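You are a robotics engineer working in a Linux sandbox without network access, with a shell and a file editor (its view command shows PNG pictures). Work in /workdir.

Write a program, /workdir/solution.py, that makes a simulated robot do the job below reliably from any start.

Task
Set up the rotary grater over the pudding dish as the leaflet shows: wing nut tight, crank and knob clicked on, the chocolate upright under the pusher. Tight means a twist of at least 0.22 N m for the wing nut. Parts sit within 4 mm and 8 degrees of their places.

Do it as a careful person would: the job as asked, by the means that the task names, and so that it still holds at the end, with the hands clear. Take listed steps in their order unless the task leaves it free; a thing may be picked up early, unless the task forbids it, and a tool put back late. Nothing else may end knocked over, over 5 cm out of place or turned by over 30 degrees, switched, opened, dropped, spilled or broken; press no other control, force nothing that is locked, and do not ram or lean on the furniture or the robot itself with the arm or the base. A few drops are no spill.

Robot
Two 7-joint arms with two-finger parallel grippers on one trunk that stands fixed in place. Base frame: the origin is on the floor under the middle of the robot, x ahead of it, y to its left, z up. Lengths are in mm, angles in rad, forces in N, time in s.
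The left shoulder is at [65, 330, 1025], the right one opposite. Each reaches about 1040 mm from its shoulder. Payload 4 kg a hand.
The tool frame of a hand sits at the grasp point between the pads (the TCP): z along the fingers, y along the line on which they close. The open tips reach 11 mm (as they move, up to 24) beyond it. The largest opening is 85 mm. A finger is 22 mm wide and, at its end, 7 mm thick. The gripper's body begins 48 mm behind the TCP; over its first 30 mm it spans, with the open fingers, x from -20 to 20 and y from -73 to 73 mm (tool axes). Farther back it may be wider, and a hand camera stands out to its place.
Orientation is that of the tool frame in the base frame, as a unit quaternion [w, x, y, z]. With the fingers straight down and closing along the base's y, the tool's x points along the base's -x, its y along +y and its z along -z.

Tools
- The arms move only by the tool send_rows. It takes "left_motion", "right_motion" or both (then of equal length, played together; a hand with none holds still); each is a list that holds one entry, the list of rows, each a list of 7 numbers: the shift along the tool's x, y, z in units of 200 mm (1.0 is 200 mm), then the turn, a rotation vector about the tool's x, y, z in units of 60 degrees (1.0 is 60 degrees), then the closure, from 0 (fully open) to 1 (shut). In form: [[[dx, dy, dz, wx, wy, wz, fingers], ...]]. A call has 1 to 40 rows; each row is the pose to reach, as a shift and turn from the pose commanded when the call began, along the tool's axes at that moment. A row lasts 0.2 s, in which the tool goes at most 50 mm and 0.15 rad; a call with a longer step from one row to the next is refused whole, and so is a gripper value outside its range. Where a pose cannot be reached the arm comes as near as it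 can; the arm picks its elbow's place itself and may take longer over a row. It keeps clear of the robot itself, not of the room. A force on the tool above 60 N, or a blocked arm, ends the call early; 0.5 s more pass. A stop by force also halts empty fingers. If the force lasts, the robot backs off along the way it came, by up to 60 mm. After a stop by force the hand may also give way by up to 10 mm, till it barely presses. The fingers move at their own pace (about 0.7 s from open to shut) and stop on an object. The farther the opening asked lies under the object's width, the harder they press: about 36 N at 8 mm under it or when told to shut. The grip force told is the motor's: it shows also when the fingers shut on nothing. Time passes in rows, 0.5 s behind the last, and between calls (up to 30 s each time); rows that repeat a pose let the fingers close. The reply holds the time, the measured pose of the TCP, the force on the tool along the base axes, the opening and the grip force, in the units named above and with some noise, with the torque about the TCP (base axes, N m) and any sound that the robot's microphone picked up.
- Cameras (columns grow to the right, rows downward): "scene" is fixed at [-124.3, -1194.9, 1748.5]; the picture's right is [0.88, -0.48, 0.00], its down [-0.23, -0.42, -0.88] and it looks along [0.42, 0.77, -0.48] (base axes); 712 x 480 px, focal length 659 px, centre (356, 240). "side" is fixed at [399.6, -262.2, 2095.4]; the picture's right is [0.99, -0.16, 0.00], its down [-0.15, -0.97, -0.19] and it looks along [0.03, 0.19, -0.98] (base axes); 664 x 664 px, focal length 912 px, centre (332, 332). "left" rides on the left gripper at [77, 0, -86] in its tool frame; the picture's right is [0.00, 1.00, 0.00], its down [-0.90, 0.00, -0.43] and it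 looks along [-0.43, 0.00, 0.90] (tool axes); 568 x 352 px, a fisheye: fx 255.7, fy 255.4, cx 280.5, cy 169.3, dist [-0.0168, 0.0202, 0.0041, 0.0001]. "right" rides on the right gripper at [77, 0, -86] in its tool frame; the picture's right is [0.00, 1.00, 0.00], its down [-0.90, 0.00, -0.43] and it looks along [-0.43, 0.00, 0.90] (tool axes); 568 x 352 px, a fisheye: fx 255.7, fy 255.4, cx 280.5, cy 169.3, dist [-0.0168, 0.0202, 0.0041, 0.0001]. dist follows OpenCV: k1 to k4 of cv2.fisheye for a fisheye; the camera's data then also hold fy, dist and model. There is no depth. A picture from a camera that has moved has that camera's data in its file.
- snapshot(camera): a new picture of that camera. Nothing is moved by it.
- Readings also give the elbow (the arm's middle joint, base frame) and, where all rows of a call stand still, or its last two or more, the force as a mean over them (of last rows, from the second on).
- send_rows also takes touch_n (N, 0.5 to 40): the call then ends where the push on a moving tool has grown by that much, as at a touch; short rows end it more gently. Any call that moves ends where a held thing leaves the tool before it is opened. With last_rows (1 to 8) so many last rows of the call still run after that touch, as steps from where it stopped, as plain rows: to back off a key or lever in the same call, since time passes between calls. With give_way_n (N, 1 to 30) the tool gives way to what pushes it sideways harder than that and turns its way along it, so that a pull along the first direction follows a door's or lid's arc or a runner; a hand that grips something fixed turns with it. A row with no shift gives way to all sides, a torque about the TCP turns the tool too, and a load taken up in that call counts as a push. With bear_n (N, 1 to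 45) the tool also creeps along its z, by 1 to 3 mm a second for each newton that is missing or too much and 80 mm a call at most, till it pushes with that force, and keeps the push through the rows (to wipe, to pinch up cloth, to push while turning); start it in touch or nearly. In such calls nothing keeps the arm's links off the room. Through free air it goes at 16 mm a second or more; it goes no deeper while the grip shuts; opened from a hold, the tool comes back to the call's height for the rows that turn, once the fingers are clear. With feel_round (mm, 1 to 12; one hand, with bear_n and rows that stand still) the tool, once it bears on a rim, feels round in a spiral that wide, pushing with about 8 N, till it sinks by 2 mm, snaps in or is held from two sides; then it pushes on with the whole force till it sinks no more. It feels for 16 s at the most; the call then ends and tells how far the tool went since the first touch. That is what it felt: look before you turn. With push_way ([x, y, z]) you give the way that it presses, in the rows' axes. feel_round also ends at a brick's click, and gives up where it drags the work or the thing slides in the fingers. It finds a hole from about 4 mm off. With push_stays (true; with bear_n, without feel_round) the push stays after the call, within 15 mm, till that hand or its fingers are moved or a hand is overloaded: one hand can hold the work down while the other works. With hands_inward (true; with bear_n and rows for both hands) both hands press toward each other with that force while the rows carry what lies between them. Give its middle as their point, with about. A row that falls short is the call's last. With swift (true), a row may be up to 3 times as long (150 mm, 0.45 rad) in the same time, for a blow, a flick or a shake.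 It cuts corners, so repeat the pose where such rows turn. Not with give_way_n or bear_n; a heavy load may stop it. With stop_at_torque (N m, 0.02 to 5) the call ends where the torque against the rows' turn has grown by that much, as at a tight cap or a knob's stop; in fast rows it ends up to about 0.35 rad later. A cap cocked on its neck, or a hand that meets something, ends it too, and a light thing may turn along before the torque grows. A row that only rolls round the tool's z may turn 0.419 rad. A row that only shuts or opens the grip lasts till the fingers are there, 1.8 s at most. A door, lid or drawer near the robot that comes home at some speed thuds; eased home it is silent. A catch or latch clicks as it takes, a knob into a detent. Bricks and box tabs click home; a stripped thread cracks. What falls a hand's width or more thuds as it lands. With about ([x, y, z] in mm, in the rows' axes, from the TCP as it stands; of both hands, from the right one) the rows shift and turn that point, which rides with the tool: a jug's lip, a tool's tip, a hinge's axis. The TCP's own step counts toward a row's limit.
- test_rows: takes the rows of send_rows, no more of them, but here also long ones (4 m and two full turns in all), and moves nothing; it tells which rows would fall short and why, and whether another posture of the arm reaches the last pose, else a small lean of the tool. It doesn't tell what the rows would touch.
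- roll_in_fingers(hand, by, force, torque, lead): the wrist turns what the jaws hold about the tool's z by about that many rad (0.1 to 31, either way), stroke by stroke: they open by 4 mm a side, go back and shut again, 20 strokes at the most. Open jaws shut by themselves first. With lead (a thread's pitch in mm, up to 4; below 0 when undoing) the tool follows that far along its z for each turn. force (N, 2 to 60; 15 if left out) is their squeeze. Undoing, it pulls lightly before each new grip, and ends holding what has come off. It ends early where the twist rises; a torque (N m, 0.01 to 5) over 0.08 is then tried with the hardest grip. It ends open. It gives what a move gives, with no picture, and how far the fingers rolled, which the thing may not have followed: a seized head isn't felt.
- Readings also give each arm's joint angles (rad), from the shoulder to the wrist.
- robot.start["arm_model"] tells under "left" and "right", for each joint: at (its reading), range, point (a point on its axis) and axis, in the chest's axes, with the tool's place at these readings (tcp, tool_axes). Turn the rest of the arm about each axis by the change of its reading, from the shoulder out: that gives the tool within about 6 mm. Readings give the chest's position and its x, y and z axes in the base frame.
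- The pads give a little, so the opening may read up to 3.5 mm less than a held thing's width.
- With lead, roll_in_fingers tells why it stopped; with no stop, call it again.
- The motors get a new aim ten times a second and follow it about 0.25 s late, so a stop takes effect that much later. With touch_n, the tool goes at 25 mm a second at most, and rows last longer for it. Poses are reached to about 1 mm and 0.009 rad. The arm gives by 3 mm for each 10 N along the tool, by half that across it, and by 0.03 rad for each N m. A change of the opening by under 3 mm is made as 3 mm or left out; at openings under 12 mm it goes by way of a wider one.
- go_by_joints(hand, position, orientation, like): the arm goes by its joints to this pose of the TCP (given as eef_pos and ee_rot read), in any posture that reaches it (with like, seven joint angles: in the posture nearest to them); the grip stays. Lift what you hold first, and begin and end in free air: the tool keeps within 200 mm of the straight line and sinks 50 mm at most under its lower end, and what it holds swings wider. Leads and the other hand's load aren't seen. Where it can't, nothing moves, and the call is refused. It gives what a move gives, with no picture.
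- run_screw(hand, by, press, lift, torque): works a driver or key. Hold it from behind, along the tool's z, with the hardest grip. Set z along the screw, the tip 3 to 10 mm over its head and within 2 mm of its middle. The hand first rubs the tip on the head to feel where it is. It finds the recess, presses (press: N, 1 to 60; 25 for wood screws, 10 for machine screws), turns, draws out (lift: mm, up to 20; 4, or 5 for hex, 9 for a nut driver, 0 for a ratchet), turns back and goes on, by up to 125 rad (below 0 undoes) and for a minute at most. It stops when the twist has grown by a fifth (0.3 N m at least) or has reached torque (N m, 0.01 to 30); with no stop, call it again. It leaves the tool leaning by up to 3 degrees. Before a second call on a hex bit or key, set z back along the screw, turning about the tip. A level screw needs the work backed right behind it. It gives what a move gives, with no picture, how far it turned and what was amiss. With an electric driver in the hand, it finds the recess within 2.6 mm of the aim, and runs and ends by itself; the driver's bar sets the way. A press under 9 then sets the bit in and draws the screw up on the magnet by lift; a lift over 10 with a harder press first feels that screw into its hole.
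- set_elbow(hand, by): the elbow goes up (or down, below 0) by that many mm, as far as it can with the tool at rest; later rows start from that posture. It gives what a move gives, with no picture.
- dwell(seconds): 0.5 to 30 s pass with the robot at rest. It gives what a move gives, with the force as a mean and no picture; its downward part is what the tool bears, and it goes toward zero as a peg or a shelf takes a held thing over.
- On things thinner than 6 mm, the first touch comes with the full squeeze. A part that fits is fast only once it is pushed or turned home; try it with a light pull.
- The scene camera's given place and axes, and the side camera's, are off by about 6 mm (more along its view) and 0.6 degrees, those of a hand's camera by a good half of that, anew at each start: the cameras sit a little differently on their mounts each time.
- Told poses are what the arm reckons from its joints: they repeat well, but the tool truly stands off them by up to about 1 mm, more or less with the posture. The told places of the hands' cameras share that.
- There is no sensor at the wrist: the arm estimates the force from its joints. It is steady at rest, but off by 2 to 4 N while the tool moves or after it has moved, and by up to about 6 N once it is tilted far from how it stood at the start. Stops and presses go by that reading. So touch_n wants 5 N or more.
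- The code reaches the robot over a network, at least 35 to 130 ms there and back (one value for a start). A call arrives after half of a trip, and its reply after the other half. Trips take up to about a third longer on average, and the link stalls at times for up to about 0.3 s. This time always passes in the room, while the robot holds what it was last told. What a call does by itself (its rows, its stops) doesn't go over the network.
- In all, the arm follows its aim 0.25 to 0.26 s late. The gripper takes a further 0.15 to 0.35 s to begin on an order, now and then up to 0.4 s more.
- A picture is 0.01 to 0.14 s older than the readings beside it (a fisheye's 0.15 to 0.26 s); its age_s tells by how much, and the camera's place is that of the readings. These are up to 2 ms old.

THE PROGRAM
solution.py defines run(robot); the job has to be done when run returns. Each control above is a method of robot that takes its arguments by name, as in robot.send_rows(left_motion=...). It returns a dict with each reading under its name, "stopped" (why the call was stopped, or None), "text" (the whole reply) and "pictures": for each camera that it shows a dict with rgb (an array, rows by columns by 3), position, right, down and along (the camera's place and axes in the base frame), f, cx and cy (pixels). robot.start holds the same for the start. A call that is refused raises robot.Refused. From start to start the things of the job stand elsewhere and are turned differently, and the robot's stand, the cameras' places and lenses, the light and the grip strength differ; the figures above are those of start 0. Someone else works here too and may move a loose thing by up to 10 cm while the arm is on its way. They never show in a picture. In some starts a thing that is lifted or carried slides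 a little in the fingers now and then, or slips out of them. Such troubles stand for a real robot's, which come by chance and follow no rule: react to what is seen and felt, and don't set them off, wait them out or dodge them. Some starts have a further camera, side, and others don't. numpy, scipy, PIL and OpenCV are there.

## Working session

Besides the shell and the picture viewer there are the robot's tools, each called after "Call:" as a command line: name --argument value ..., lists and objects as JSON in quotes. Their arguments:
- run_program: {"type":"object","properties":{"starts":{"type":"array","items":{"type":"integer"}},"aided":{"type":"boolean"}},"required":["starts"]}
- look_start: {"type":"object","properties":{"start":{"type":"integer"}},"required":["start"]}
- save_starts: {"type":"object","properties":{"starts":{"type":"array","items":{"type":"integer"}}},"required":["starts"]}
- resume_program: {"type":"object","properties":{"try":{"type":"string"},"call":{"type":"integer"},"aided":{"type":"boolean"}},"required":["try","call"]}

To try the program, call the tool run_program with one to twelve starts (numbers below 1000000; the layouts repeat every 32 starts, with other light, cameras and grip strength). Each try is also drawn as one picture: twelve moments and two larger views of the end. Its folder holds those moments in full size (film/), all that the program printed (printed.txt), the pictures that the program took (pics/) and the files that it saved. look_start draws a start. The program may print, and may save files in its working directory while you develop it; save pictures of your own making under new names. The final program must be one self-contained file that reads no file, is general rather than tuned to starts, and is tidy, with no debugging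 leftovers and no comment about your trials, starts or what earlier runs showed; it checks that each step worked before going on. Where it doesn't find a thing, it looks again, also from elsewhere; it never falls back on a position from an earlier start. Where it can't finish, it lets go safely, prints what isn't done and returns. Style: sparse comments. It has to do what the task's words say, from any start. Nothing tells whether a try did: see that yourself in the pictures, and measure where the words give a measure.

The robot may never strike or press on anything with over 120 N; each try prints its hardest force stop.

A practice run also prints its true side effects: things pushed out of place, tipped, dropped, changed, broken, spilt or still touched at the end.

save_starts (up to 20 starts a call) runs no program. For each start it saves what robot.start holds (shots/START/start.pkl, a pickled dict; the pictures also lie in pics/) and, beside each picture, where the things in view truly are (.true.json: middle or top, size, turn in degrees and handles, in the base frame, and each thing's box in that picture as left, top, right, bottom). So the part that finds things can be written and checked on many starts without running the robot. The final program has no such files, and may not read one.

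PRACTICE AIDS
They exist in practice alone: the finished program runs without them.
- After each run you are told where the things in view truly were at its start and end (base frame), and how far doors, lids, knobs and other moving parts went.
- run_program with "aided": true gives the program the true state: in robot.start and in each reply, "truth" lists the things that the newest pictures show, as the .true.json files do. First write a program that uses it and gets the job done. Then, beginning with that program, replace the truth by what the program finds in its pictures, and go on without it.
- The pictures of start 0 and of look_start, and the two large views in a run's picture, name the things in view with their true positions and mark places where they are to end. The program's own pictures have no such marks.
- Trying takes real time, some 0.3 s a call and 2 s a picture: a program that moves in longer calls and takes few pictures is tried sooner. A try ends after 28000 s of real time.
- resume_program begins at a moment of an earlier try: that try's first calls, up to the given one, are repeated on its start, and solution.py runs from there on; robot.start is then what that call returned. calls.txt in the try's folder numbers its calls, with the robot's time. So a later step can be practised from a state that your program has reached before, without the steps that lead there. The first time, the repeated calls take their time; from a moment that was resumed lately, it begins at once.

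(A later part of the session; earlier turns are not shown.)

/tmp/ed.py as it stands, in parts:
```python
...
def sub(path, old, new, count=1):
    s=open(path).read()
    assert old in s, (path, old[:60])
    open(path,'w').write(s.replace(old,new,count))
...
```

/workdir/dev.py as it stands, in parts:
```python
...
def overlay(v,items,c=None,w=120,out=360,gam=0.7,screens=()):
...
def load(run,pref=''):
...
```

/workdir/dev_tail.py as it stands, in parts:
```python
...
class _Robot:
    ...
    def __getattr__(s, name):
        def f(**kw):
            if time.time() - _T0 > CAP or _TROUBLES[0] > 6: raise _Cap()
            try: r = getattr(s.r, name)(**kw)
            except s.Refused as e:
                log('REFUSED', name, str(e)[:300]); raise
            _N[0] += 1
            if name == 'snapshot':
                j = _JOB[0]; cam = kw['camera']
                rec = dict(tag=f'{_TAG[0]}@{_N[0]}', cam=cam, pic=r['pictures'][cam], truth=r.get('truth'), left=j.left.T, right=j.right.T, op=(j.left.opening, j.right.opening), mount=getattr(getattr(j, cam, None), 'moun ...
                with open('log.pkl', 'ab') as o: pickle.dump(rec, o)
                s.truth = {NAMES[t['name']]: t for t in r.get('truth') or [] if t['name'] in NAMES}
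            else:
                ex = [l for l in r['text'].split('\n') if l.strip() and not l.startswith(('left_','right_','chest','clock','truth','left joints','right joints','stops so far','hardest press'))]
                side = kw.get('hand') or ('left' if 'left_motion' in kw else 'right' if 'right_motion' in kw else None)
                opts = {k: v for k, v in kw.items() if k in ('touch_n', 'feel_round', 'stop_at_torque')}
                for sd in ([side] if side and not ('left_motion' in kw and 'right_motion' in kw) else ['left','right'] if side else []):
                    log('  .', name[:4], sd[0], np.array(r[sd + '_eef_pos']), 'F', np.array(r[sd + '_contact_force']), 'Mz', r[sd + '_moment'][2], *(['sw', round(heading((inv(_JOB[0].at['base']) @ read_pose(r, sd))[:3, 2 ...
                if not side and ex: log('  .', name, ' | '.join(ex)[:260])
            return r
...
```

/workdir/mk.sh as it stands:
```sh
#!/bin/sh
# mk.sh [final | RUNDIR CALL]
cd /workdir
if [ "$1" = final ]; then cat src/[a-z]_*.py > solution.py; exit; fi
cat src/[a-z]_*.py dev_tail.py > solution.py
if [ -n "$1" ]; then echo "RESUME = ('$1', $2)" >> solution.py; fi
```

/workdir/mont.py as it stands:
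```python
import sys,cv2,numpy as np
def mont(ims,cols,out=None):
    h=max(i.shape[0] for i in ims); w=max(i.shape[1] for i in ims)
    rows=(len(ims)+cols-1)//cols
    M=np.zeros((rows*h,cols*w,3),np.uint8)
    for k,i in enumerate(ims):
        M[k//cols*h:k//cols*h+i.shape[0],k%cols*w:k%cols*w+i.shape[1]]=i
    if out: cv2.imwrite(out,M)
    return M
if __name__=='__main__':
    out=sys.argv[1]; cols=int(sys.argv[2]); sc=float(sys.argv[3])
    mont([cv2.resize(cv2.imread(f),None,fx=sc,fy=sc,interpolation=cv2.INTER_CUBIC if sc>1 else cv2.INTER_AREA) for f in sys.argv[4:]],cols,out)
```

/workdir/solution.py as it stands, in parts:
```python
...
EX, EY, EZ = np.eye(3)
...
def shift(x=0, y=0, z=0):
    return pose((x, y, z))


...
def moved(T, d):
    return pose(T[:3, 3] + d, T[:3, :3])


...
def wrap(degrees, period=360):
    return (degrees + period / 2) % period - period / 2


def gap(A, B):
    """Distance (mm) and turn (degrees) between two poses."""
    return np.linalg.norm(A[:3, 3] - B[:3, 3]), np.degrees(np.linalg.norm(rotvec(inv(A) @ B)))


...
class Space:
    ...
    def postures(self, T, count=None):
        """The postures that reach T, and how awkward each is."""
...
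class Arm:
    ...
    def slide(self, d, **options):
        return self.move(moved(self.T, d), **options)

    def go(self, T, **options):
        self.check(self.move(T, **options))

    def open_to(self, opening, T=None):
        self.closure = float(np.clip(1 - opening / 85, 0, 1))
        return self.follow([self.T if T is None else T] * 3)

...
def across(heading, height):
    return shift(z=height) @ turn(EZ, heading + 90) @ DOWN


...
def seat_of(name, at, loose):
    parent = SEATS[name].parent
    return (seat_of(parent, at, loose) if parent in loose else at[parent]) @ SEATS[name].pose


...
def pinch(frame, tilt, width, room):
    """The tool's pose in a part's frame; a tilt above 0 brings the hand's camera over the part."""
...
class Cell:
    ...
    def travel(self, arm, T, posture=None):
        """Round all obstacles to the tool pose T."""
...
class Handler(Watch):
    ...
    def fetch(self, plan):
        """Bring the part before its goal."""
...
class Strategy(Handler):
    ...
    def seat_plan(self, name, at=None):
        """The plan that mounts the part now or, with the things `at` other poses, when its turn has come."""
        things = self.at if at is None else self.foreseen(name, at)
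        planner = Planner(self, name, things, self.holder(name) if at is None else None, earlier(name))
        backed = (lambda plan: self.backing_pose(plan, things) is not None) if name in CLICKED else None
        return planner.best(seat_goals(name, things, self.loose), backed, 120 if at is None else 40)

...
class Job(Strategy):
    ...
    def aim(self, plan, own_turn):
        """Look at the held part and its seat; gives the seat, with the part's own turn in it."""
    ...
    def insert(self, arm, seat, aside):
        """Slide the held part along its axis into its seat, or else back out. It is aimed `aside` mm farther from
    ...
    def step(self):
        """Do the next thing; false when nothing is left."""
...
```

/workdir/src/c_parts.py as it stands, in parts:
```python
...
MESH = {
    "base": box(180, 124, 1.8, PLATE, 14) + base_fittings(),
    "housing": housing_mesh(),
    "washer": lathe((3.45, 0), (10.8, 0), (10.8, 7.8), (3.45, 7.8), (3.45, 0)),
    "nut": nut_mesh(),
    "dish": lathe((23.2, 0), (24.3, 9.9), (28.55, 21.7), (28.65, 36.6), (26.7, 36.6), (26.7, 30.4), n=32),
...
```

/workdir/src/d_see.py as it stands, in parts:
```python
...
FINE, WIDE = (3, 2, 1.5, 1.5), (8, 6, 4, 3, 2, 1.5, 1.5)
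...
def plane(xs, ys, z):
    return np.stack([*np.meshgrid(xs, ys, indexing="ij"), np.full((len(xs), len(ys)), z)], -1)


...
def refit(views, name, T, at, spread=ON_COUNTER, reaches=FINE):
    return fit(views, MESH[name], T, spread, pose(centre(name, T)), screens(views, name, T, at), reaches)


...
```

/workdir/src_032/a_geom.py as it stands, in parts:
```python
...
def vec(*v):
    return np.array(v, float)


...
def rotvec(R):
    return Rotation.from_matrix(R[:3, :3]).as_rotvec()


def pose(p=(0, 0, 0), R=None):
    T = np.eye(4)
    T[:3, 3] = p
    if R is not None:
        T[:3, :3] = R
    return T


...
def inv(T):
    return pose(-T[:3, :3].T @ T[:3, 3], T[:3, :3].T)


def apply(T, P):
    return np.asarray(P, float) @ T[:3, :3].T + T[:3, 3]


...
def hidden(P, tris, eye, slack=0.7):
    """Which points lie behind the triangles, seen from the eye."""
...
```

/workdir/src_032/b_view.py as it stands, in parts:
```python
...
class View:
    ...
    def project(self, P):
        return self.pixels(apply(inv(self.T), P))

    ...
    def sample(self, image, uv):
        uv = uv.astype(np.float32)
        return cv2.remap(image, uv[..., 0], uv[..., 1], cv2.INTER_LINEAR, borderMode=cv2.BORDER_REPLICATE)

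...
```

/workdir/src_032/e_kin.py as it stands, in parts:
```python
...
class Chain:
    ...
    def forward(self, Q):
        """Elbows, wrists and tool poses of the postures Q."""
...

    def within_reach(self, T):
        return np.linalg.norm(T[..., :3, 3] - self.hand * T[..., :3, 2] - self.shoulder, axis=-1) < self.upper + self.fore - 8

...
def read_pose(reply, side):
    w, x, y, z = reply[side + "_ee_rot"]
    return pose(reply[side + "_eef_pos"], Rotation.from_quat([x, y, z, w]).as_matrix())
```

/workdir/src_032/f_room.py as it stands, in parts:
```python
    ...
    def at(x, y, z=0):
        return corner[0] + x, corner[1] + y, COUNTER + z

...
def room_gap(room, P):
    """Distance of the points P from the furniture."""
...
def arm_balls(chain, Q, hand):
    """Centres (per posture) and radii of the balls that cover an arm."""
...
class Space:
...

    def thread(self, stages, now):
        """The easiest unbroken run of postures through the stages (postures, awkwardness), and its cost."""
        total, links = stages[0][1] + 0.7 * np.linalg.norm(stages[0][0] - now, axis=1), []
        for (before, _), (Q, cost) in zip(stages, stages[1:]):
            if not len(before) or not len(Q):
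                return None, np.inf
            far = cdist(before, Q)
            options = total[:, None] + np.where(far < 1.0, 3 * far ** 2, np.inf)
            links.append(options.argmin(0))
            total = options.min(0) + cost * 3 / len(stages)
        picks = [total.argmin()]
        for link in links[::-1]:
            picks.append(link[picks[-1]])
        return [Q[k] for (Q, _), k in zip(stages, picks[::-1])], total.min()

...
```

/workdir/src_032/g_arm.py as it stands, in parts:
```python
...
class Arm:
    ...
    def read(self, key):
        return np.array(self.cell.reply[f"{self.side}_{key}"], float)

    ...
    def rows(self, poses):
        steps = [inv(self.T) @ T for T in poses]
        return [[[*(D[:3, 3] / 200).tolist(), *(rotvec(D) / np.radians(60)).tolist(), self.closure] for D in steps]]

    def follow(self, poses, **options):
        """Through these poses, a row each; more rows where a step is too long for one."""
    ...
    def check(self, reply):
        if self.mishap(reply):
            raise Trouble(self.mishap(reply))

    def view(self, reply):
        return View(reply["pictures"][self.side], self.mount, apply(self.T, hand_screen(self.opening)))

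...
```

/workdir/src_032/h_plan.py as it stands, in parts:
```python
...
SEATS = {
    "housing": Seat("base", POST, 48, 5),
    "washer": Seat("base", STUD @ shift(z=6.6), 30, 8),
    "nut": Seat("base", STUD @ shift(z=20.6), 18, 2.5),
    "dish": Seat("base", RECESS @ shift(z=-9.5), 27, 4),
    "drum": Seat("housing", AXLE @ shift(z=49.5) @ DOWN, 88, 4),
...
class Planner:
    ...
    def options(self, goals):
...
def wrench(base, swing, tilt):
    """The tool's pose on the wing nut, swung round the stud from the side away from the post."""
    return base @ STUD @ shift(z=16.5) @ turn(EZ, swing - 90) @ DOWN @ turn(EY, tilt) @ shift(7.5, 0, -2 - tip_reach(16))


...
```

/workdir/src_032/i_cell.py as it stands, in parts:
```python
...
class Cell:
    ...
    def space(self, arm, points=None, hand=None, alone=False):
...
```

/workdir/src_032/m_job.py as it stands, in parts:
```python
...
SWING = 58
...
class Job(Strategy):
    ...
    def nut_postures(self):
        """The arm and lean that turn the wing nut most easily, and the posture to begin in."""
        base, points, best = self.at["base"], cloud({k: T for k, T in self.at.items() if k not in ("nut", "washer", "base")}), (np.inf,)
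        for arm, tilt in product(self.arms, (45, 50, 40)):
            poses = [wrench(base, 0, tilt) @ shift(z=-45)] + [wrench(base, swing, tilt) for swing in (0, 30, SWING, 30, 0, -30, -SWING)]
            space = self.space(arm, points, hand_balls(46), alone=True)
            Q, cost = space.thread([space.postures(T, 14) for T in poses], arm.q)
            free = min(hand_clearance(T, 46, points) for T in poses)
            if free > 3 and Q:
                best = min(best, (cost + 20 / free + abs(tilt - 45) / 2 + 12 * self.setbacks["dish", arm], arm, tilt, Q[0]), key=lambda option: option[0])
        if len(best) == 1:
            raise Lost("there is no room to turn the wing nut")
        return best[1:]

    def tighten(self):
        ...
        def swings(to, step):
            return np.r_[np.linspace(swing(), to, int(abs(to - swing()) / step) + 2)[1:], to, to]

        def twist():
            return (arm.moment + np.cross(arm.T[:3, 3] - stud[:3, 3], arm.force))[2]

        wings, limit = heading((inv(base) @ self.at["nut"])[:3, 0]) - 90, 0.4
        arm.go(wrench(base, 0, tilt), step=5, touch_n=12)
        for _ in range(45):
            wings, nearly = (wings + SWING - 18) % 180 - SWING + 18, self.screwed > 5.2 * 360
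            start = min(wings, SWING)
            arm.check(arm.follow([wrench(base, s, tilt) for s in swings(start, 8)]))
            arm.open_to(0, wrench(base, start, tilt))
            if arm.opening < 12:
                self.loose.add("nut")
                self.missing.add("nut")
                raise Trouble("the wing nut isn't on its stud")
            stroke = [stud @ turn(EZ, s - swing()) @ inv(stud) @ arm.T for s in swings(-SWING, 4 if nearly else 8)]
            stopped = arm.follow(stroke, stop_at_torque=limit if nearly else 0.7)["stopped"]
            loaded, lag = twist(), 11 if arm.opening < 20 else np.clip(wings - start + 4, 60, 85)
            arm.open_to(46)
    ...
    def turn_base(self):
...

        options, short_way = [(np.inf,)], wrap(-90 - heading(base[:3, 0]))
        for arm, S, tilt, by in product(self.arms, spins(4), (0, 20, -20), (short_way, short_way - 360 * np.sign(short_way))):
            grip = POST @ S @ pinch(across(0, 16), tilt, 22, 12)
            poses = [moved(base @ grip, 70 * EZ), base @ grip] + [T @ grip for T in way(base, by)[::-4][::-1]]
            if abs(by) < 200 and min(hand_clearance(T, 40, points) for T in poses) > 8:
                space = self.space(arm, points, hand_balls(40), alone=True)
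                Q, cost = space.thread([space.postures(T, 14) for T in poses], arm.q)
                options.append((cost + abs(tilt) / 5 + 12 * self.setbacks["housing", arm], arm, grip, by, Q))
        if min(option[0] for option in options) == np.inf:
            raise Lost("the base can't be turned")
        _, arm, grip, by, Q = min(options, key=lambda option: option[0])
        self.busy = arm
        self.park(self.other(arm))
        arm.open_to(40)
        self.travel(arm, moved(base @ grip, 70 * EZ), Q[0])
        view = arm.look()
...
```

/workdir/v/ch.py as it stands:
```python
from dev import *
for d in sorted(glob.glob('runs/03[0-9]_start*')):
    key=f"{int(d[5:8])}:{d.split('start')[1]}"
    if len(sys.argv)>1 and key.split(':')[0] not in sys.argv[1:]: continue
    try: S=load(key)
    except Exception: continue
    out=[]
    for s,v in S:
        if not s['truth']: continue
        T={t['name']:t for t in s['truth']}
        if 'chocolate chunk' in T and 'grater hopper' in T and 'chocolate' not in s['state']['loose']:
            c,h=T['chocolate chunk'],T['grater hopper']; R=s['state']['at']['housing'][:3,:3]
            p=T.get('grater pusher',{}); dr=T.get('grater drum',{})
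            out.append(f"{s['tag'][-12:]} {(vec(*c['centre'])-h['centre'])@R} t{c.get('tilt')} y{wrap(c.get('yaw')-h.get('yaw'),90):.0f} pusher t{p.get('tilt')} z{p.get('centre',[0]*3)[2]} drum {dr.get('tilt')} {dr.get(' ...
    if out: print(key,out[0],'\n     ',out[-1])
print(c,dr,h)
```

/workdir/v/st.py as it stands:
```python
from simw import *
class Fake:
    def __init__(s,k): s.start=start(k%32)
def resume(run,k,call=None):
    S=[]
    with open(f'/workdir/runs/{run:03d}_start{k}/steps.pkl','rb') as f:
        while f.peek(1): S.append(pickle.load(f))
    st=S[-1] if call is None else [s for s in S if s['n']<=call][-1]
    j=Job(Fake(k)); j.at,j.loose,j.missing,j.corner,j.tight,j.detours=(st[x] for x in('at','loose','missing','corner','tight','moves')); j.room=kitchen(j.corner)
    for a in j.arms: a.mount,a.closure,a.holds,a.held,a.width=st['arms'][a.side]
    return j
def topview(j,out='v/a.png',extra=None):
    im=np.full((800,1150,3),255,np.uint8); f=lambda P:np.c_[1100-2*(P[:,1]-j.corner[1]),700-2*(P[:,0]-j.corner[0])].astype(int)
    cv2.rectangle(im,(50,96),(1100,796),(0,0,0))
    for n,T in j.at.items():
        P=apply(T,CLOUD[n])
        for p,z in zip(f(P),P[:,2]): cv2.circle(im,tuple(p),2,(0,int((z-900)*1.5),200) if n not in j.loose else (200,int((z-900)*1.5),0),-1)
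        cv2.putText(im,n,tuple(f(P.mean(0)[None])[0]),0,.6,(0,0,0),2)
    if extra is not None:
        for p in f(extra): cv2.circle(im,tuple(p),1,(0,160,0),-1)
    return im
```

```bash
cd /workdir && cat > v/e2.py <<'E'
from ed import *
sub('src/e_kin.py','''    def within_reach(''','''    def drift(self, q, poses):
        """The postures that the arm takes by itself, moving its joints least, as its tool goes through these poses."""
        Q = []
        for T in poses:
            for _ in range(3):
                misses = np.array([np.r_[(T[:3, 3] - A[:3, 3]) / 1000, rotvec(T @ inv(A))]
                                   for A in self.forward(np.r_[q[None], q + 1e-4 * np.eye(7)])[2]])
                J = (misses[0] - misses[1:]).T / 1e-4
                q = q + J.T @ np.linalg.solve(J @ J.T + 2e-4 * np.eye(6), misses[0])
            Q.append(q)
        return np.array(Q)

    def within_reach(''')
sub('src/f_room.py','''    def thread(self''','''    def elbow_room(self, now, poses):
        """How far the links stay from the furniture while the tool goes through these poses in rows."""
        C, r = arm_balls(self.chain, self.chain.drift(now, poses), self.hand)
        return (room_gap(self.room, C[:, :12]) - r[:12]).min()

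    def thread(self''')
sub('src/m_job.py','''            if free > 3 and Q:
                best = min(best, (cost + 20 / free + abs(tilt - 45) / 2 + 12 * self.setbacks["dish", arm], arm, tilt, Q[0]), key=lambda option: option[0])
''','''            if free > 3 and Q:
                strokes = [wrench(base, SWING * np.sin(a), tilt) for a in np.arange(0, 11, np.pi / 10)]
                cost += 20 / free + abs(tilt - 45) / 2 + max(60 - space.elbow_room(Q[0], strokes), 0) / 2
                best = min(best, (cost + 12 * self.setbacks["dish", arm], arm, tilt, Q[0]), key=lambda option: option[0])
''')
sub('src/m_job.py','''            arm.check(arm.follow([wrench(base, s, tilt) for s in swings(start, 8)]))
''','''            back = [wrench(base, s, tilt) for s in swings(start, 8)]
            if self.space(arm).elbow_room(arm.q, back + [wrench(base, s, tilt) for s in np.linspace(start, -SWING, 12)]) < 0:
                self.setbacks["dish", arm] += 1
                break
            arm.check(arm.follow(back))
''')
sub('src/m_job.py','''                options.append((cost + abs(tilt) / 5''','''                cost += max(60 - space.elbow_room(Q[0], poses), 0) / 2 if Q else 0
                options.append((cost + abs(tilt) / 5''')
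sub('dev_tail.py','''            _N[0] += 1
''','''            _N[0] += 1
            if name in ('send_rows', 'go_by_joints') and _JOB:
                with open('q.pkl', 'ab') as o: pickle.dump((_N[0], _TAG[0], name, kw, {a.side: (a.q, a.T, np.array(r[a.side + '_joint angles']), read_pose(r, a.side), np.array(r[a.side + '_elbow'])) for a in _JOB[0].arms}), o)
''')
E
PYTHONPATH=. ./py v/e2.py; cat > v/t1.py <<'E'
exec(open('v/st.py').read())
j=resume(32,11,126)
for a in j.arms: print(a.side)
print(j.nut_postures())
base=j.at['base']; q0=vec(1.204, 0.794, 0.253, 1.196, 0.435, 1.511, -2.124)
t=time.time(); print(j.space(j.left).elbow_room(q0,[wrench(base,s,40) for s in np.linspace(58,-58,12)]),time.time()-t)
E
./py v/t1.py; W=150 ./tr.sh 32 2 405 437; ./tr.sh 32 0 | grep -E "next_move (hopper|->.*(hopper|choc))"
```

```text
right
left
(<dev.Arm object at 0x7f0139048980>, 40, array([ 0.22,  0.74, -1.47,  1.98, -1.71, -1.54,  1.02]))
-17.58849184269623 0.02952432632446289
405 . send r [563.5 -11.8 1078.8] F [-1. -1.3 -0.2] Mz 0.03 op 47.2 {'touch_n': 7} stopped in row 17 : TOUCH
405 insert -> True
405 let_go right
406 . send r [563.5 -11.8 1078.8] F [-0.6 -1.2 -0.4] Mz 0.03 op 50.8 
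407 . send r [563.5 -11.8 1078.8] F [-0.7 -1.1 -0.3] Mz 0.02 op 56.9 
408 . send r [560.6 -12.4 1113.2] F [0. 0.2 0.6] Mz 0.1 op 56.9 {'touch_n': 15} 
410 sits hopper M(0.90,151.0) moved [0.3 0.7 1.9] 0.6deg err [0.5 -1.1 0.2] tilt 0 yaw 90.0
410 step
410 next_move chocolate
410 next_move -> <chocolate right c14 w22 lean 10/10 cam 0.2 n8 to [565.5 -12.1 1058.]> True
410 seat <chocolate right c14 w22 lean 10/10 cam 0.2 n8 to [565.5 -12.1 1058.]>
410 take <chocolate right c14 w22 lean 10/10 cam 0.2 n8 to [565.5 -12.1 1058.]>
411 . send r [560.5 -12.4 1113.5] F [0. 0.2 0.7] Mz 0.1 op 34.7 
412 . go_b r [594.1 -10.9 1114.] F [-0.4 0. -1.2] Mz 0.11 op 34.7 
413 . go_b r [674.9 0.7 985.8] F [-0.1 -0.8 0.7] Mz 0.13 op 34.7 
414 . send r [674.8 0.8 1000.7] F [-0.9 -0.8 0.3] Mz 0.1 op 34.7 
416 locate chocolate M(0.89,56.0) True moved [0.1 -0.6 0.] 0.0deg err [0.4 0.1 -0.] tilt 0 yaw 171.0
417 . send r [674.8 0.5 981.2] F [-0.1 0. 1.] Mz -0.07 op 34.7 {'touch_n': 12} 
418 . send r [675.6 -0.1 944.5] F [-0.5 -0.1 1.2] Mz 0.14 op 34.7 {'touch_n': 10} 
419 . send r [675.6 0. 944.8] F [-0.6 0.1 1.8] Mz 0.13 op 22.9 
420 . send r [675.4 -0.2 969.5] F [-0.8 -0.1 -1.5] Mz 0.08 op 22.9 
421 . go_b r [674.8 0.6 985.9] F [-0.2 -0.7 -1.9] Mz 0.09 op 22.9 
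422 . go_b r [665.6 -79.1 1010.3] F [-1.8 0.7 -0.7] Mz -0.05 op 22.9 
423 . go_b r [652.2 -126.8 1035.1] F [-0.4 0.6 -1.4] Mz 0.12 op 22.9 
424 . go_b r [636.5 -144.7 1059.4] F [-1.2 -0.1 0.7] Mz 0.16 op 22.9 
425 . go_b r [616.1 -131.3 1084.4] F [-1. -1.6 -0.4] Mz 0.09 op 22.9 
426 . go_b r [592.4 -87.6 1128.7] F [-0.6 0.9 0.8] Mz 0.11 op 22.9 
427 . go_b r [565.3 -12.7 1153.5] F [-1.9 -2. -0.7] Mz 0.17 op 22.9 
428 . go_b r [565.2 -12.3 1133.4] F [-2. 0.3 -0.5] Mz 0.14 op 22.9 
428 aim <chocolate right c14 w22 lean 10/10 cam 0.2 n8 to [565.5 -12.1 1058.]> 
430 locate_in_hand chocolate M(0.76,33.0) 0.76 moved [-0.3 0. 0.1] 0.3deg err [0.8 -0.6 -0.5] tilt 0 yaw 179.0
430 locate_assembly base M(0.83,119.91237020849701) moved [-0. 0.5 0.] 0.0deg err [0.6 0.2 0.4] tilt 0 yaw -90.0
430 insert right 
431 . send r [565.5 -11.4 1129.] F [-1.6 -2.2 0.4] Mz 0.08 op 22.9 {'touch_n': 10} 
432 . send r [566.1 -11.7 1102.4] F [-0.6 -0.8 1.7] Mz 0.11 op 22.9 {'touch_n': 7} 
432 insert -> True
432 let_go right
433 . send r [566.2 -11.7 1102.4] F [0.1 -1.2 0.9] Mz 0.18 op 26.5 
434 . send r [566.1 -11.7 1102.9] F [-0.2 -0.4 0.9] Mz 0.16 op 33.7 
435 . send r [565.8 -12. 1137.1] F [-1.9 0.3 0.2] Mz 0.15 op 33.7 {'touch_n': 15} 
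437 sits hopper M(0.87,98.0) moved [0.4 -0.2 1.5] 1.1deg err [0.5 0.4 0.2] tilt 0 yaw 89.0
437 sits chocolate M(0.87,98.0) moved [0. 0. 0.] 0.0deg err [-1.5 0.4 0.7] tilt 1 yaw 174.0
437 step
437 next_move pusher
437 next_move -> <pusher right c12 w26 lean 20/20 cam 0.3 n7 to [565.5 -11.6 1060.5]> True
437 seat <pusher right c12 w26 lean 20/20 cam 0.3 n7 to [565.5 -11.6 1060.5]>
437 take <pusher right c12 w26 lean 20/20 cam 0.3 n7 to [565.5 -11.6 1060.5]>
445 next_move hopper
445 next_move -> <hopper right c3 w42 lean 10/10 cam 0.2 n6 to [513.9 -62.7 1037.]> True
473 next_move -> <chocolate right c11 w22 lean 30/30 cam 0.5 n6 to [514.1 -62.6 1058.]> True
```

```bash
cd /workdir && cat > exp_drop.py <<'E'

VARIANTS = [('x', 0, 10, 0), ('x', 30, 10, 0), ('y', 0, 10, 0), ('x', 0, 5, 0), ('x', 0, 10, 1), ('y', 0, 5, 0), ('x', 30, 5, 0)]
REPEATS = 11
def _do(job):
    job.step() if not job.oriented else None
    plan = job.seat_plan('chocolate'); arm = plan.arm
    job.fetch(plan)
    seat = job.aim(plan, inv(seat_of('chocolate', job.at, job.loose)) @ plan.goal.pose)
    job.insert(arm, seat, 0); arm.holds = None
    H = job.at['housing']; job.at['chocolate'] = H @ shift(z=112.7)
    arm.open_to(40); arm.slide(30 * EZ)
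    def true():
        T = {t['name']: t for t in job.reply['truth']}
        c = T['chocolate chunk']; return vec(*c['centre']), c['tilt'], c['yaw']
    job.robot.snapshot(camera=arm.side)
    Tt = job.robot.truth
    def grip(way, tilt, depth):
        opts = []
        for h in ((90, 270) if way == 'y' else (0, 180)):
            T = H @ shift(z=112.7) @ pinch(across(h, 30 - depth / 2), tilt, 22.4, depth / 2)
            Q, c = job.space(arm).postures(moved(T, 30 * EZ), 14)
            if len(Q): opts.append((c.min() + np.linalg.norm(Q - arm.q, axis=1).min(), T))
        return min(opts, key=lambda o: o[0])[1]
    def goto(T):
        if gap(arm.T, T)[1] > 40: job.travel(arm, T)
        else: arm.go(T)
    centre0 = None
    for rep in range(REPEATS):
        for way, tilt, depth, quick in VARIANTS:
            other = grip('y' if way == 'x' else 'x', 0, 10)
            goto(moved(other, 25 * EZ)); arm.go(other, step=10); arm.open_to(0); arm.open_to(40); arm.slide(25 * EZ)
            T = grip(way, tilt, depth)
            goto(moved(T, 25 * EZ)); arm.go(T, step=10); arm.open_to(0); w = arm.opening
            arm.go(moved(T, (17.3 + depth) * EZ), step=10, rest=2)
            a = true()
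            for wider in (10,) if quick else (3.5, 10): arm.open_to(w + wider)
            arm.open_to(40)
            b = true()
            print('D', way, tilt, depth, quick, 'w', w, 'from', a[0], a[1], 'moved', ((b[0] - a[0]) @ H[:3, :3]).round(), 'tilt', b[1], 'yaw', round(wrap(b[2] - a[2], 90)), file=_LOG, flush=True)
Job.do = _do
E
./mk.sh 032_start2 376 && cat exp_drop.py >> solution.py && ./py -c "import ast;ast.parse(open('solution.py').read())"
```

```text
(no output)
```

Call:
resume_program --try "032_start2" --call 376 --aided true

```text
start 2: the program ran to its end; ended at 1538 s after 425 calls; force stops 0; side effects: none; picture: runs/033_start2/film.png
truly, at the start (base frame, mm): grater base middle [549.0, 18.0, 927.0], turned -90.0 degrees; grater housing middle [498.0, 187.0, 965.0], turned 140.0 degrees; thick washer middle [434.0, -8.0, 904.0], turned -149.0 degrees; pudding dish middle [606.0, 202.0, 918.0], turned -70.0 degrees; grater drum middle [692.0, 93.0, 929.0], turned -112.0 degrees; grater hopper middle [709.0, -66.0, 920.0], turned 108.0 degrees; chocolate chunk middle [675.0, 0.0, 915.0], turned 171.0 degrees; grater pusher middle [710.0, -169.0, 928.0], turned -167.0 degrees; wing nut middle [639.0, -97.0, 909.0], turned 87.0 degrees; grater crank middle [560.0, -171.0, 915.0], turned 49.0 degrees; crank knob middle [439.0, -96.0, 912.0], turned -74.0 degrees
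truly, at the end (base frame, mm): grater base middle [549.0, 18.0, 927.0], turned -90.0 degrees; grater housing middle [542.0, -14.0, 983.0], turned -90.0 degrees; thick washer middle [506.0, -12.0, 929.0], turned 118.0 degrees; pudding dish middle [564.0, 55.0, 927.0], turned 173.0 degrees; grater drum middle [564.0, -13.0, 1007.0], turned -179.0 degrees; grater hopper middle [709.0, -66.0, 920.0], turned 108.0 degrees; chocolate chunk middle [562.0, -11.0, 1045.0], turned -175.0 degrees; grater pusher middle [710.0, -169.0, 928.0], turned -167.0 degrees; wing nut middle [506.0, -12.0, 944.0], turned -155.0 degrees; grater crank middle [563.0, -60.0, 984.0], turned -162.0 degrees; crank knob middle [563.0, -72.0, 956.0], turned 179.0 degrees; fridge door middle [361.0, 581.0, 1262.0], turned to 0.0 degrees (shut 0.0, open 112.0); oven mode dial middle [385.0, -379.0, 808.0], turned to 0.0 degrees (shut 0.0, open 270.0); front left knob middle [493.0, -474.0, 921.0], turned to 0.0 degrees (shut 0.0, open 160.0)
truly, parts that move: oven mode dial turns from 0 (shut) to 270 (open) degrees: 0 at the start, 0 to 0 on the way, 0 at the end; front left knob turns from 0 (shut) to 160 (open) degrees: 0 at the start, 0 to 0 on the way, 0 at the end; top left drawer unit drawer slides from 0 (shut) to 470 (open) mm: 0 at the start, 0 to 0 on the way, 0 at the end; fridge door turns from 0 (shut) to 112 (open) degrees: 0 at the start, 0 to 0 on the way, 0 at the end; back left knob turns from 0 (shut) to 160 (open) degrees: 0 at the start, 0 to 0 on the way, 0 at the end; second left drawer unit drawer slides from 0 (shut) to 470 (open) mm: 0 at the start, 0 to 0 on the way, 0 at the end
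not done: the hopper isn't mounted; the chocolate isn't mounted; the pusher isn't mounted
line 1031, in go
    self.check(self.move(T, **options))
    ~~~~~~~~~~^^^^^^^^^^^^^^^^^^^^^^^^^
  File "solution.py", line 1058, in check
    raise Trouble(self.mishap(reply))
<run_path>.Trouble: stopped in row 3 (left hand): the held thing left the tool; the commanded pose is now the measured one

summary 
calls 801 real 1481 loose {'hopper', 'pusher', 'chocolate'}
```

```bash
cd /workdir; grep '^D ' runs/033_start2/trace.txt | sort -s -k2,5; tail -25 runs/033_start2/trace.txt | cut -c1-200 | head -12
```

```text
D x 0 10 0 w 22.9 from [ 568.  -12. 1072.] 7 moved [  0.  -1. -28.] tilt 8 yaw -1
D x 0 10 0 w 22.9 from [ 566.  -12. 1070.] 10 moved [  0.  -0. -26.] tilt 11 yaw 0
D x 0 10 0 w 22.9 from [ 566.  -12. 1071.] 10 moved [  0.  -0. -27.] tilt 10 yaw 0
D x 0 10 0 w 22.9 from [ 567.  -11. 1071.] 10 moved [  0.  -5. -26.] tilt 9 yaw 3
D x 0 10 1 w 22.3 from [ 567.  -12. 1071.] 8 moved [  0.  -0. -27.] tilt 7 yaw 0
D x 0 10 1 w 22.3 from [ 566.  -12. 1070.] 10 moved [ -1.  -4. -26.] tilt 10 yaw -1
D x 0 10 1 w 22.9 from [ 566.  -12. 1071.] 7 moved [ -2.  -4. -26.] tilt 8 yaw -2
D x 0 10 1 w 22.9 from [ 566.  -12. 1072.] 10 moved [  0.  -0. -28.] tilt 8 yaw 1
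D x 0 5 0 w 22.9 from [ 562.  -12. 1066.] 7 moved [  1.   5. -22.] tilt 5 yaw -1
D x 0 5 0 w 22.3 from [ 566.  -12. 1066.] 8 moved [ -2.  -0. -22.] tilt 11 yaw 1
D x 0 5 0 w 22.9 from [ 567.  -12. 1066.] 8 moved [ -1.  -0. -22.] tilt 6 yaw 1
D x 0 5 0 w 22.3 from [ 566.  -12. 1066.] 10 moved [ -1.  -5. -21.] tilt 6 yaw 0
D x 30 10 0 w 22.3 from [ 563.  -11. 1072.] 10 moved [  0.  -0. -27.] tilt 11 yaw 1
D x 30 10 0 w 22.3 from [ 567.  -12. 1072.] 10 moved [  0.  -5. -27.] tilt 10 yaw -1
D x 30 10 0 w 22.9 from [ 566.  -12. 1071.] 8 moved [  0.  -0. -27.] tilt 10 yaw 0
D x 30 10 0 w 22.9 from [ 566.  -12. 1072.] 8 moved [ -1.  -0. -28.] tilt 10 yaw -2
D x 30 5 0 w 22.3 from [ 567.  -12. 1067.] 5 moved [  0.  -1. -22.] tilt 10 yaw 0
D x 30 5 0 w 22.3 from [ 567.  -12. 1066.] 9 moved [ -1.  -6. -21.] tilt 9 yaw 0
D x 30 5 0 w 22.3 from [ 565.  -12. 1067.] 10 moved [ -3.   1. -23.] tilt 10 yaw 0
D y 0 10 0 w 22.9 from [ 565.  -12. 1072.] 3 moved [  0.  -3. -27.] tilt 4 yaw 0
D y 0 10 0 w 22.9 from [ 565.  -12. 1073.] 2 moved [ -2.   1. -29.] tilt 8 yaw 1
D y 0 10 0 w 22.9 from [ 564.  -12. 1072.] 1 moved [ -1.   2. -28.] tilt 7 yaw -1
D y 0 10 0 w 23.2 from [ 565.  -13. 1073.] 4 moved [ -6.   1. -29.] tilt 8 yaw 0
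D y 0 5 0 w 0.0 from [ 567.  -12. 1045.] 4 moved [0. 0. 0.] tilt 4 yaw 0
D y 0 5 0 w 0.0 from [ 561.  -12. 1045.] 7 moved [0. 0. 0.] tilt 7 yaw 0
D y 0 5 0 w 0.0 from [ 561.  -11. 1045.] 3 moved [0. 0. 0.] tilt 3 yaw 0
[796 1476s]      . send l [ 563.9  -12.5 1098.7] F [1.1 1.1 0. ] Mz 0.15 op 12.1  
[797 1477s]      . send l [ 548.   -12.  1129.7] F [1.3 0.4 0.3] Mz 0.05 op 12.1 {'touch_n': 15} 
[797 1477s]   recover
[798 1479s]     . go_b l [ 423.4  118.  1274.1] F [2.2 0.7 0.7] Mz 0.05 op 12.1  
[799 1480s]     . go_b l [ 331.1  176.2 1280.7] F [ 2.  -0.3  1.4] Mz 0.06 op 12.1  
[800 1480s]     . go_b l [ 273.2  217.9 1251. ] F [ 1.4 -1.6  1.1] Mz 0.23 op 12.1  
[801 1481s]     . go_b l [ 150.2  300.  1149.4] F [3.  0.5 1. ] Mz 0.13 op 12.1  
[801 1481s]  Traceback (most recent call last):
  File "solution.py", line 2317, in run
    try: _run0(_Robot(robot))
         ~~~~~^^^^^^^^^^^^^^^
  File "solution.py", line 2197, in run
```

```bash
cd /workdir && cat > v/t2.py <<'E'
from dev import *
ims=[]
for key,c in (('32:26',427),('32:0',501),('32:2',437),('32:9',423),('32:13',432),('31:20',421),('32:12',466),('32:19',410)):
    s,v=next((s,v) for s,v in load(key) if s['tag'].endswith(f'@{c}'))
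    H=s['state']['at']['housing']; im=overlay(v,[],c=v.project(apply(H,(0,0,150))),w=130,out=300,gam=0.5); cv2.putText(im,key,(4,16),0,0.5,(0,255,255),1); ims.append(im)
mont(ims,4,'v/a.png')
E
./py v/t2.py
```

```text
(no output)
```

View /workdir/v/a.png

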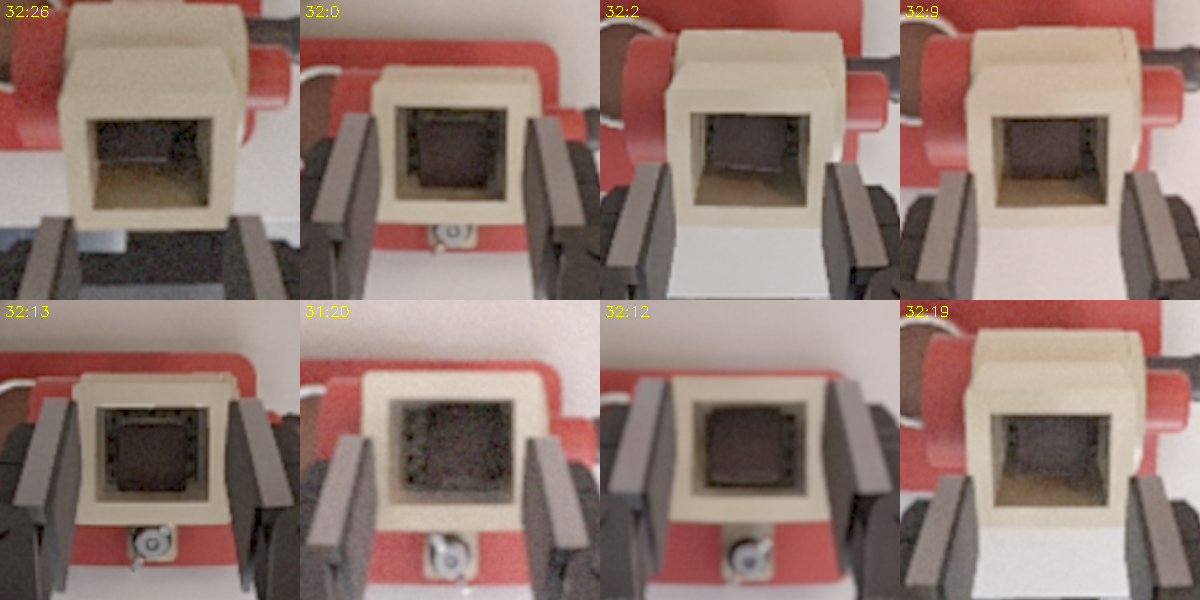

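```bash
cd /workdir && cat > v/t2.py <<'E'
from dev import *
def offset(view,H):
    xs=np.arange(-17,17.1,0.25)
    P=apply(H,plane(xs,np.arange(-8,8.1,0.5),142.7))
    seen=~hidden(P.reshape(-1,3),MESH['hopper'].at(H@SEATS['hopper'].pose).tris,view.T[:3,3]).reshape(P.shape[:2])
    rows=seen[len(xs)//2]
    r,g,b=view.sample(view.rgb,view.project(P))[:,rows].mean(1).T
    hue=(r+b-2*g)/(r+g+b+10)
    d=np.arange(-5.75,5.8,0.25); sc=[]
    for o in d:
        e=np.abs(xs-o); inside=e<11.2
        sc.append(hue[inside].mean()-hue[~inside].mean())
    return d[np.argmax(sc)],max(sc),rows.sum(),(hue[::8]*100).round().astype(int)
for d in sorted(glob.glob('runs/03[12]_start*')):
    key=f"{int(d[5:8])}:{d.split('start')[1]}"
    for s,v in load(key,'aim_choc')+load(key,'confirm_choc'):
        if 'chocolate' in s['state']['loose']: continue
        T={t['name']:t for t in s['truth']}; H=s['state']['at']['housing']
        tr=(vec(*T['chocolate chunk']['centre'])-T['grater hopper']['centre'])@H[:3,:3]
        m=refit([v],'hopper',s['state']['at']['hopper'],s['state']['at'],vec(1.5,1.5,1.5,3,3,3),WIDE[1:])
        H2=moved(H,(m.pose[:3,3]-s['state']['at']['hopper'][:3,3])*(1,1,0))
        o=offset(v,H2); print(key,tr[:2].round(1),o[0],round(o[1],3),o[2],*o[3])
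E
./py v/t2.py
```

```text
31:20 [3.  0.9] 3.5 0.049 33 2 3 2 3 0 9 8 8 8 10 8 9 7 8 3 4 6 2
31:3 [-2.2  1.8] -2.75 0.056 33 0 -1 5 6 5 5 7 7 5 6 7 6 4 2 -1 0 0 0
31:5 [0.1 1. ] 0.5 0.056 33 3 3 3 6 10 10 10 10 9 9 8 9 11 8 8 5 3 2
32:0 [-0. -2.] -0.75 0.073 33 1 1 1 8 10 9 10 10 8 9 10 9 8 10 4 2 2 -1
32:11 [0. 1.] -1.0 0.049 33 0 0 2 5 9 7 8 7 5 8 6 5 4 4 3 0 2 1
32:12 [-1.  1.] -2.25 0.052 33 3 2 8 8 8 10 8 8 9 9 9 8 8 6 2 2 4 2
32:13 [-0. -3.] -1.5 0.063 33 0 2 3 6 6 6 5 8 7 9 6 9 6 5 0 0 0 0
32:19 [1. 0.] 0.5 0.06 33 1 1 -3 3 6 9 8 5 6 6 6 4 3 5 5 0 0 -2
32:2 [-0.  2.] -1.25 0.074 33 -1 -1 2 7 8 8 7 7 8 7 6 7 7 7 3 -1 -1 -2
32:26 [-6.  2.] -4.0 0.048 30 0 3 5 4 4 3 6 4 4 5 3 3 3 -1 -3 -3 -1 -2
32:6 [0. 1.] 3.75 0.055 33 -1 -1 3 0 3 6 7 5 7 8 6 7 8 8 9 3 5 3
32:9 [-1. -1.] -1.5 0.06 33 3 3 5 10 10 11 11 11 9 10 8 8 9 9 4 3 4 3
```

```bash
cd /workdir && cat > v/t3.py <<'E'
from dev import *
ims=[];hs=[]
for d in sorted(glob.glob('runs/03[12]_start*')):
    key=f"{int(d[5:8])}:{d.split('start')[1]}"
    for s,v in load(key,'aim_choc')+load(key,'confirm_choc'):
        if 'chocolate' in s['state']['loose'] or key in('31:5','32:19','32:9','32:0'): continue
        T={t['name']:t for t in s['truth']}; H=s['state']['at']['housing']
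        tr=(vec(*T['chocolate chunk']['centre'])-T['grater hopper']['centre'])@H[:3,:3]
        m=refit([v],'hopper',s['state']['at']['hopper'],s['state']['at'],vec(1.5,1.5,1.5,3,3,3),WIDE[1:])
        H2=moved(H,(m.pose[:3,3]-s['state']['at']['hopper'][:3,3])*(1,1,0))
        P=apply(H2,plane(np.arange(-25,25,1/3),np.arange(-25,25,1/3),142.7).transpose(1,0,2))
        rgb=v.sample(v.rgb,v.project(P)); r,g,b=cv2.GaussianBlur(rgb,(0,0),2).transpose(2,0,1)
        im=np.clip(rgb[...,::-1]*3.5,0,255).astype(np.uint8).copy(); cv2.putText(im,f'{key} {tr[0]:.0f}',(4,12),0,0.45,(255,0,0),1); ims.append(im)
        h=np.clip(128+(r+b-2*g)/(r+g+b+10)*900,0,255).astype(np.uint8); h=np.dstack([h]*3).copy()
        for x in(-11.2,11.2): cv2.line(h,(int(75+3*(x+tr[0])),0),(int(75+3*(x+tr[0])),20),(0,0,255))
        hs.append(h)
mont(ims+hs,8,'v/a.png')
E
./py v/t3.py
```

```text
(no output)
```

View /workdir/v/a.png

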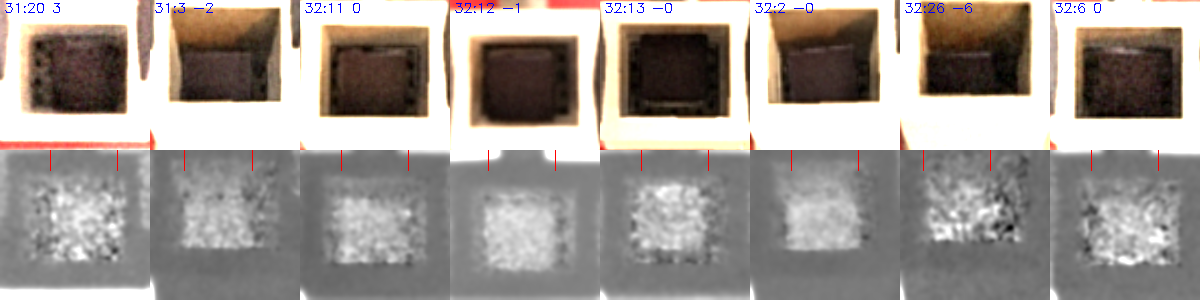

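```bash
cd /workdir && cat > v/t2.py <<'E'
from dev import *
def offset(view,H,w):
    xs=np.arange(-17,17.1,0.25)
    P=apply(H,plane(xs,np.arange(-8,8.1,0.5),142.7))
    seen=~hidden(P[len(xs)//2],MESH['hopper'].at(H@SEATS['hopper'].pose).tris,view.T[:3,3])
    col=view.sample(view.channels,view.project(P))[:,seen].mean(1)*w
    col=ndimage.gaussian_filter1d(col,2,axis=0)
    unlike=np.linalg.norm(col-col[np.abs(xs)<5].mean(0),axis=1)
    unlike=np.minimum(unlike,np.percentile(unlike,75))
    d=np.arange(-5.75,5.8,0.25); sc=[unlike[np.abs(xs-o)<11.2].mean() for o in d]
    return d[np.argmin(sc)],(col[::8]).round().astype(int).T
R=[]
for d in sorted(glob.glob('runs/03[12]_start*')):
    key=f"{int(d[5:8])}:{d.split('start')[1]}"
    for s,v in load(key,'aim_choc')+load(key,'confirm_choc'):
        if 'chocolate' in s['state']['loose']: continue
        T={t['name']:t for t in s['truth']}; H=s['state']['at']['housing']
        tr=(vec(*T['chocolate chunk']['centre'])-T['grater hopper']['centre'])@H[:3,:3]
        m=refit([v],'hopper',s['state']['at']['hopper'],s['state']['at'],vec(1.5,1.5,1.5,3,3,3),WIDE[1:])
        H2=moved(H,(m.pose[:3,3]-s['state']['at']['hopper'][:3,3])*(1,1,0))
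        print(key,tr[:2].round(1),[float(offset(v,H2,vec(*w))[0]) for w in((1,1,1),(0.5,1,0.5),(0.3,1,0.3),(0.5,1,0),(0,1,0.5),(1,0,0))])
        if key in('32:6','32:26','32:12','32:11'): print(offset(v,H2,1)[1])
E
./py v/t2.py
```

```text
31:20 [3.  0.9] [-1.25, -1.25, -1.5, -2.5, -0.5, -2.25]
31:3 [-2.2  1.8] [-2.5, -3.0, -3.25, -3.25, -3.0, -3.0]
31:5 [0.1 1. ] [-1.25, -1.75, -2.0, -2.25, -1.5, -2.25]
32:0 [-0. -2.] [-1.5, -1.5, -1.5, -4.25, -1.25, -4.0]
32:11 [0. 1.] [-1.25, -1.5, -1.5, -1.5, -1.5, -1.25]
[[28 15  7 11 10 10 11 11 11 12 12 12 11 10  7  8 12 17]
 [11  6  4  6  6  6  6  6  6  6  6  5  5  4  3  3  4  6]
 [18 10  5  5  4  4  4  4  4  4  4  5  5  5  4  4  5  9]]
32:12 [-1.  1.] [-1.5, -2.0, -2.5, -3.25, -2.25, -1.5]
[[22 14  6  8  9  9  9 10 10 10 10 10  9  7  6  6 11 21]
 [11  7  4  5  5  5  5  5  5  5  5  5  5  4  3  2  5  8]
 [15 10  4  3  3  2  3  2  2  2  2  2  2  3  3  3  4  9]]
32:13 [-0. -3.] [-1.5, -1.75, -1.75, -1.75, -1.75, -1.25]
32:19 [1. 0.] [-0.25, -0.25, -0.25, -3.0, 0.0, -3.0]
32:2 [-0.  2.] [-1.75, -2.0, -2.75, -3.25, -1.75, -3.25]
32:26 [-6.  2.] [-4.5, -4.25, -4.25, -4.25, -4.0, -4.5]
[[27  8  7  8  8  9  9 10 10 10  9  9  5  5  6  6 16 22]
 [11  5  3  4  4  4  4  4  4  4  3  3  2  1  2  2  5  7]
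 [18  7  3  4  3  4  4  4  3  3  3  4  2  3  4  5  9 14]]
32:6 [0. 1.] [0.5, 0.75, 1.0, 0.75, 1.0, 0.5]
[[39 20  6  5  7  9  9 10 11 10 10 10  8  8  6  4  5 10]
 [10  7  3  2  3  4  4  4  5  4  4  4  4  4  3  2  2  3]
 [20 13  4  3  3  3  3  3  2  2  2  3  2  1  1  2  1  3]]
32:9 [-1. -1.] [-1.5, -1.75, -2.0, -2.5, -1.75, -2.75]
```

```bash
cd /workdir && cat > v/t2.py <<'E'
from dev import *
def offset(view,H,a,b,band):
    xs=np.arange(-20,20.1,0.25)
    P=apply(H,plane(xs,np.arange(-8,8.1,0.5),142.7))
    seen=~hidden(P[len(xs)//2],MESH['hopper'].at(H@SEATS['hopper'].pose).tris,view.T[:3,3])
    light,red,yellow=view.sample(view.channels,view.project(P))[:,seen].mean(1).T
    own=np.median(light[np.abs(xs)<6])
    like=(red-0.6*yellow)*a/np.maximum(light/own,1)-b*np.minimum(np.abs(light-own),own*0.5)
    d=np.arange(-5.75,5.8,0.25); sc=[]
    for o in d:
        e=11.2-np.abs(xs-o); sc.append(like@(e*np.exp(-0.5*(e/band)**2)*(np.abs(e)<3)))
    return d[np.argmax(sc)]
R=[];TR=[]
opts=[(a,b,band) for a,b in((1,0),(1,.25),(1,.5),(1,1),(0,1)) for band in(1,2,4)]
for d in sorted(glob.glob('runs/03[12]_start*')):
    key=f"{int(d[5:8])}:{d.split('start')[1]}"
    for s,v in load(key,'aim_choc')+load(key,'confirm_choc'):
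        if 'chocolate' in s['state']['loose']: continue
        T={t['name']:t for t in s['truth']}; H=s['state']['at']['housing']
        tr=(vec(*T['chocolate chunk']['centre'])-T['grater hopper']['centre'])@H[:3,:3]
        m=refit([v],'hopper',s['state']['at']['hopper'],s['state']['at'],vec(1.5,1.5,1.5,3,3,3),WIDE[1:])
        H2=moved(H,(m.pose[:3,3]-s['state']['at']['hopper'][:3,3])*(1,1,0))
        R.append([offset(v,H2,*o) for o in opts]); TR.append(tr[0])
R=np.array(R); print(np.round(TR))
for o,r in zip(opts,R.T): print(o,r,np.std(r-TR).round(2))
E
./py v/t2.py
```

```text
[ 3. -2.  0. -0.  0. -1. -0.  1. -0. -6.  0. -1.]
(1, 0, 1) [ 4.   -2.5   0.5  -0.5  -0.5  -2.   -1.5   0.5  -1.   -4.75  1.   -1.25] 0.84
(1, 0, 2) [ 4.75 -2.75  0.5  -0.5  -0.5  -2.   -1.5   0.75 -1.   -4.5   1.5  -1.5 ] 1.03
(1, 0, 4) [ 4.75 -3.    0.25 -0.5  -0.75 -2.   -1.5   1.   -1.   -4.25  1.5  -1.5 ] 1.08
(1, 0.25, 1) [ 5.25 -2.75  0.25 -0.5  -1.   -2.25 -1.25  0.5  -1.   -5.    1.   -1.25] 1.02
(1, 0.25, 2) [ 5.   -2.75 -0.75 -0.5  -1.25 -2.   -1.5   0.5  -1.25 -4.75  1.25 -1.5 ] 1.08
(1, 0.25, 4) [ 5.   -3.   -1.   -0.75 -1.25 -2.   -1.5   0.5  -1.25 -4.75  1.25 -1.5 ] 1.11
(1, 0.5, 1) [ 5.5  -3.   -2.75 -0.5  -1.   -3.   -1.25  0.5  -1.   -5.    1.   -1.5 ] 1.36
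(1, 0.5, 2) [-2.5  -3.   -1.5  -0.75 -1.25 -2.   -1.25  0.5  -1.25 -5.    1.25 -1.75] 1.6
(1, 0.5, 4) [-2.75 -3.   -1.25 -0.75 -1.5  -2.   -1.5   0.5  -1.5  -4.75  1.25 -1.75] 1.69
(1, 1, 1) [-2.5  -3.   -2.75 -0.5  -1.25 -3.25 -0.75  0.5  -1.   -5.    1.   -2.25] 1.68
(1, 1, 2) [-2.75 -3.   -2.   -0.75 -1.5  -2.   -0.5   0.25 -1.5  -5.    1.25 -1.75] 1.69
(1, 1, 4) [-2.75 -3.   -1.75 -0.75 -1.75 -2.   -1.5   0.25 -1.75 -5.    1.25 -1.75] 1.68
(0, 1, 1) [-2.5  -3.25 -2.75 -4.75 -1.25 -3.5  -4.25  0.25 -1.   -5.    0.75 -2.75] 1.97
(0, 1, 2) [-2.75 -3.   -3.25 -0.75 -1.75 -2.25 -0.25 -4.25 -2.   -5.25  1.   -2.25] 2.03
(0, 1, 4) [-2.75 -3.   -3.5  -5.5  -2.   -2.   -0.25 -4.5  -2.   -5.25  1.   -2.  ] 2.31
```

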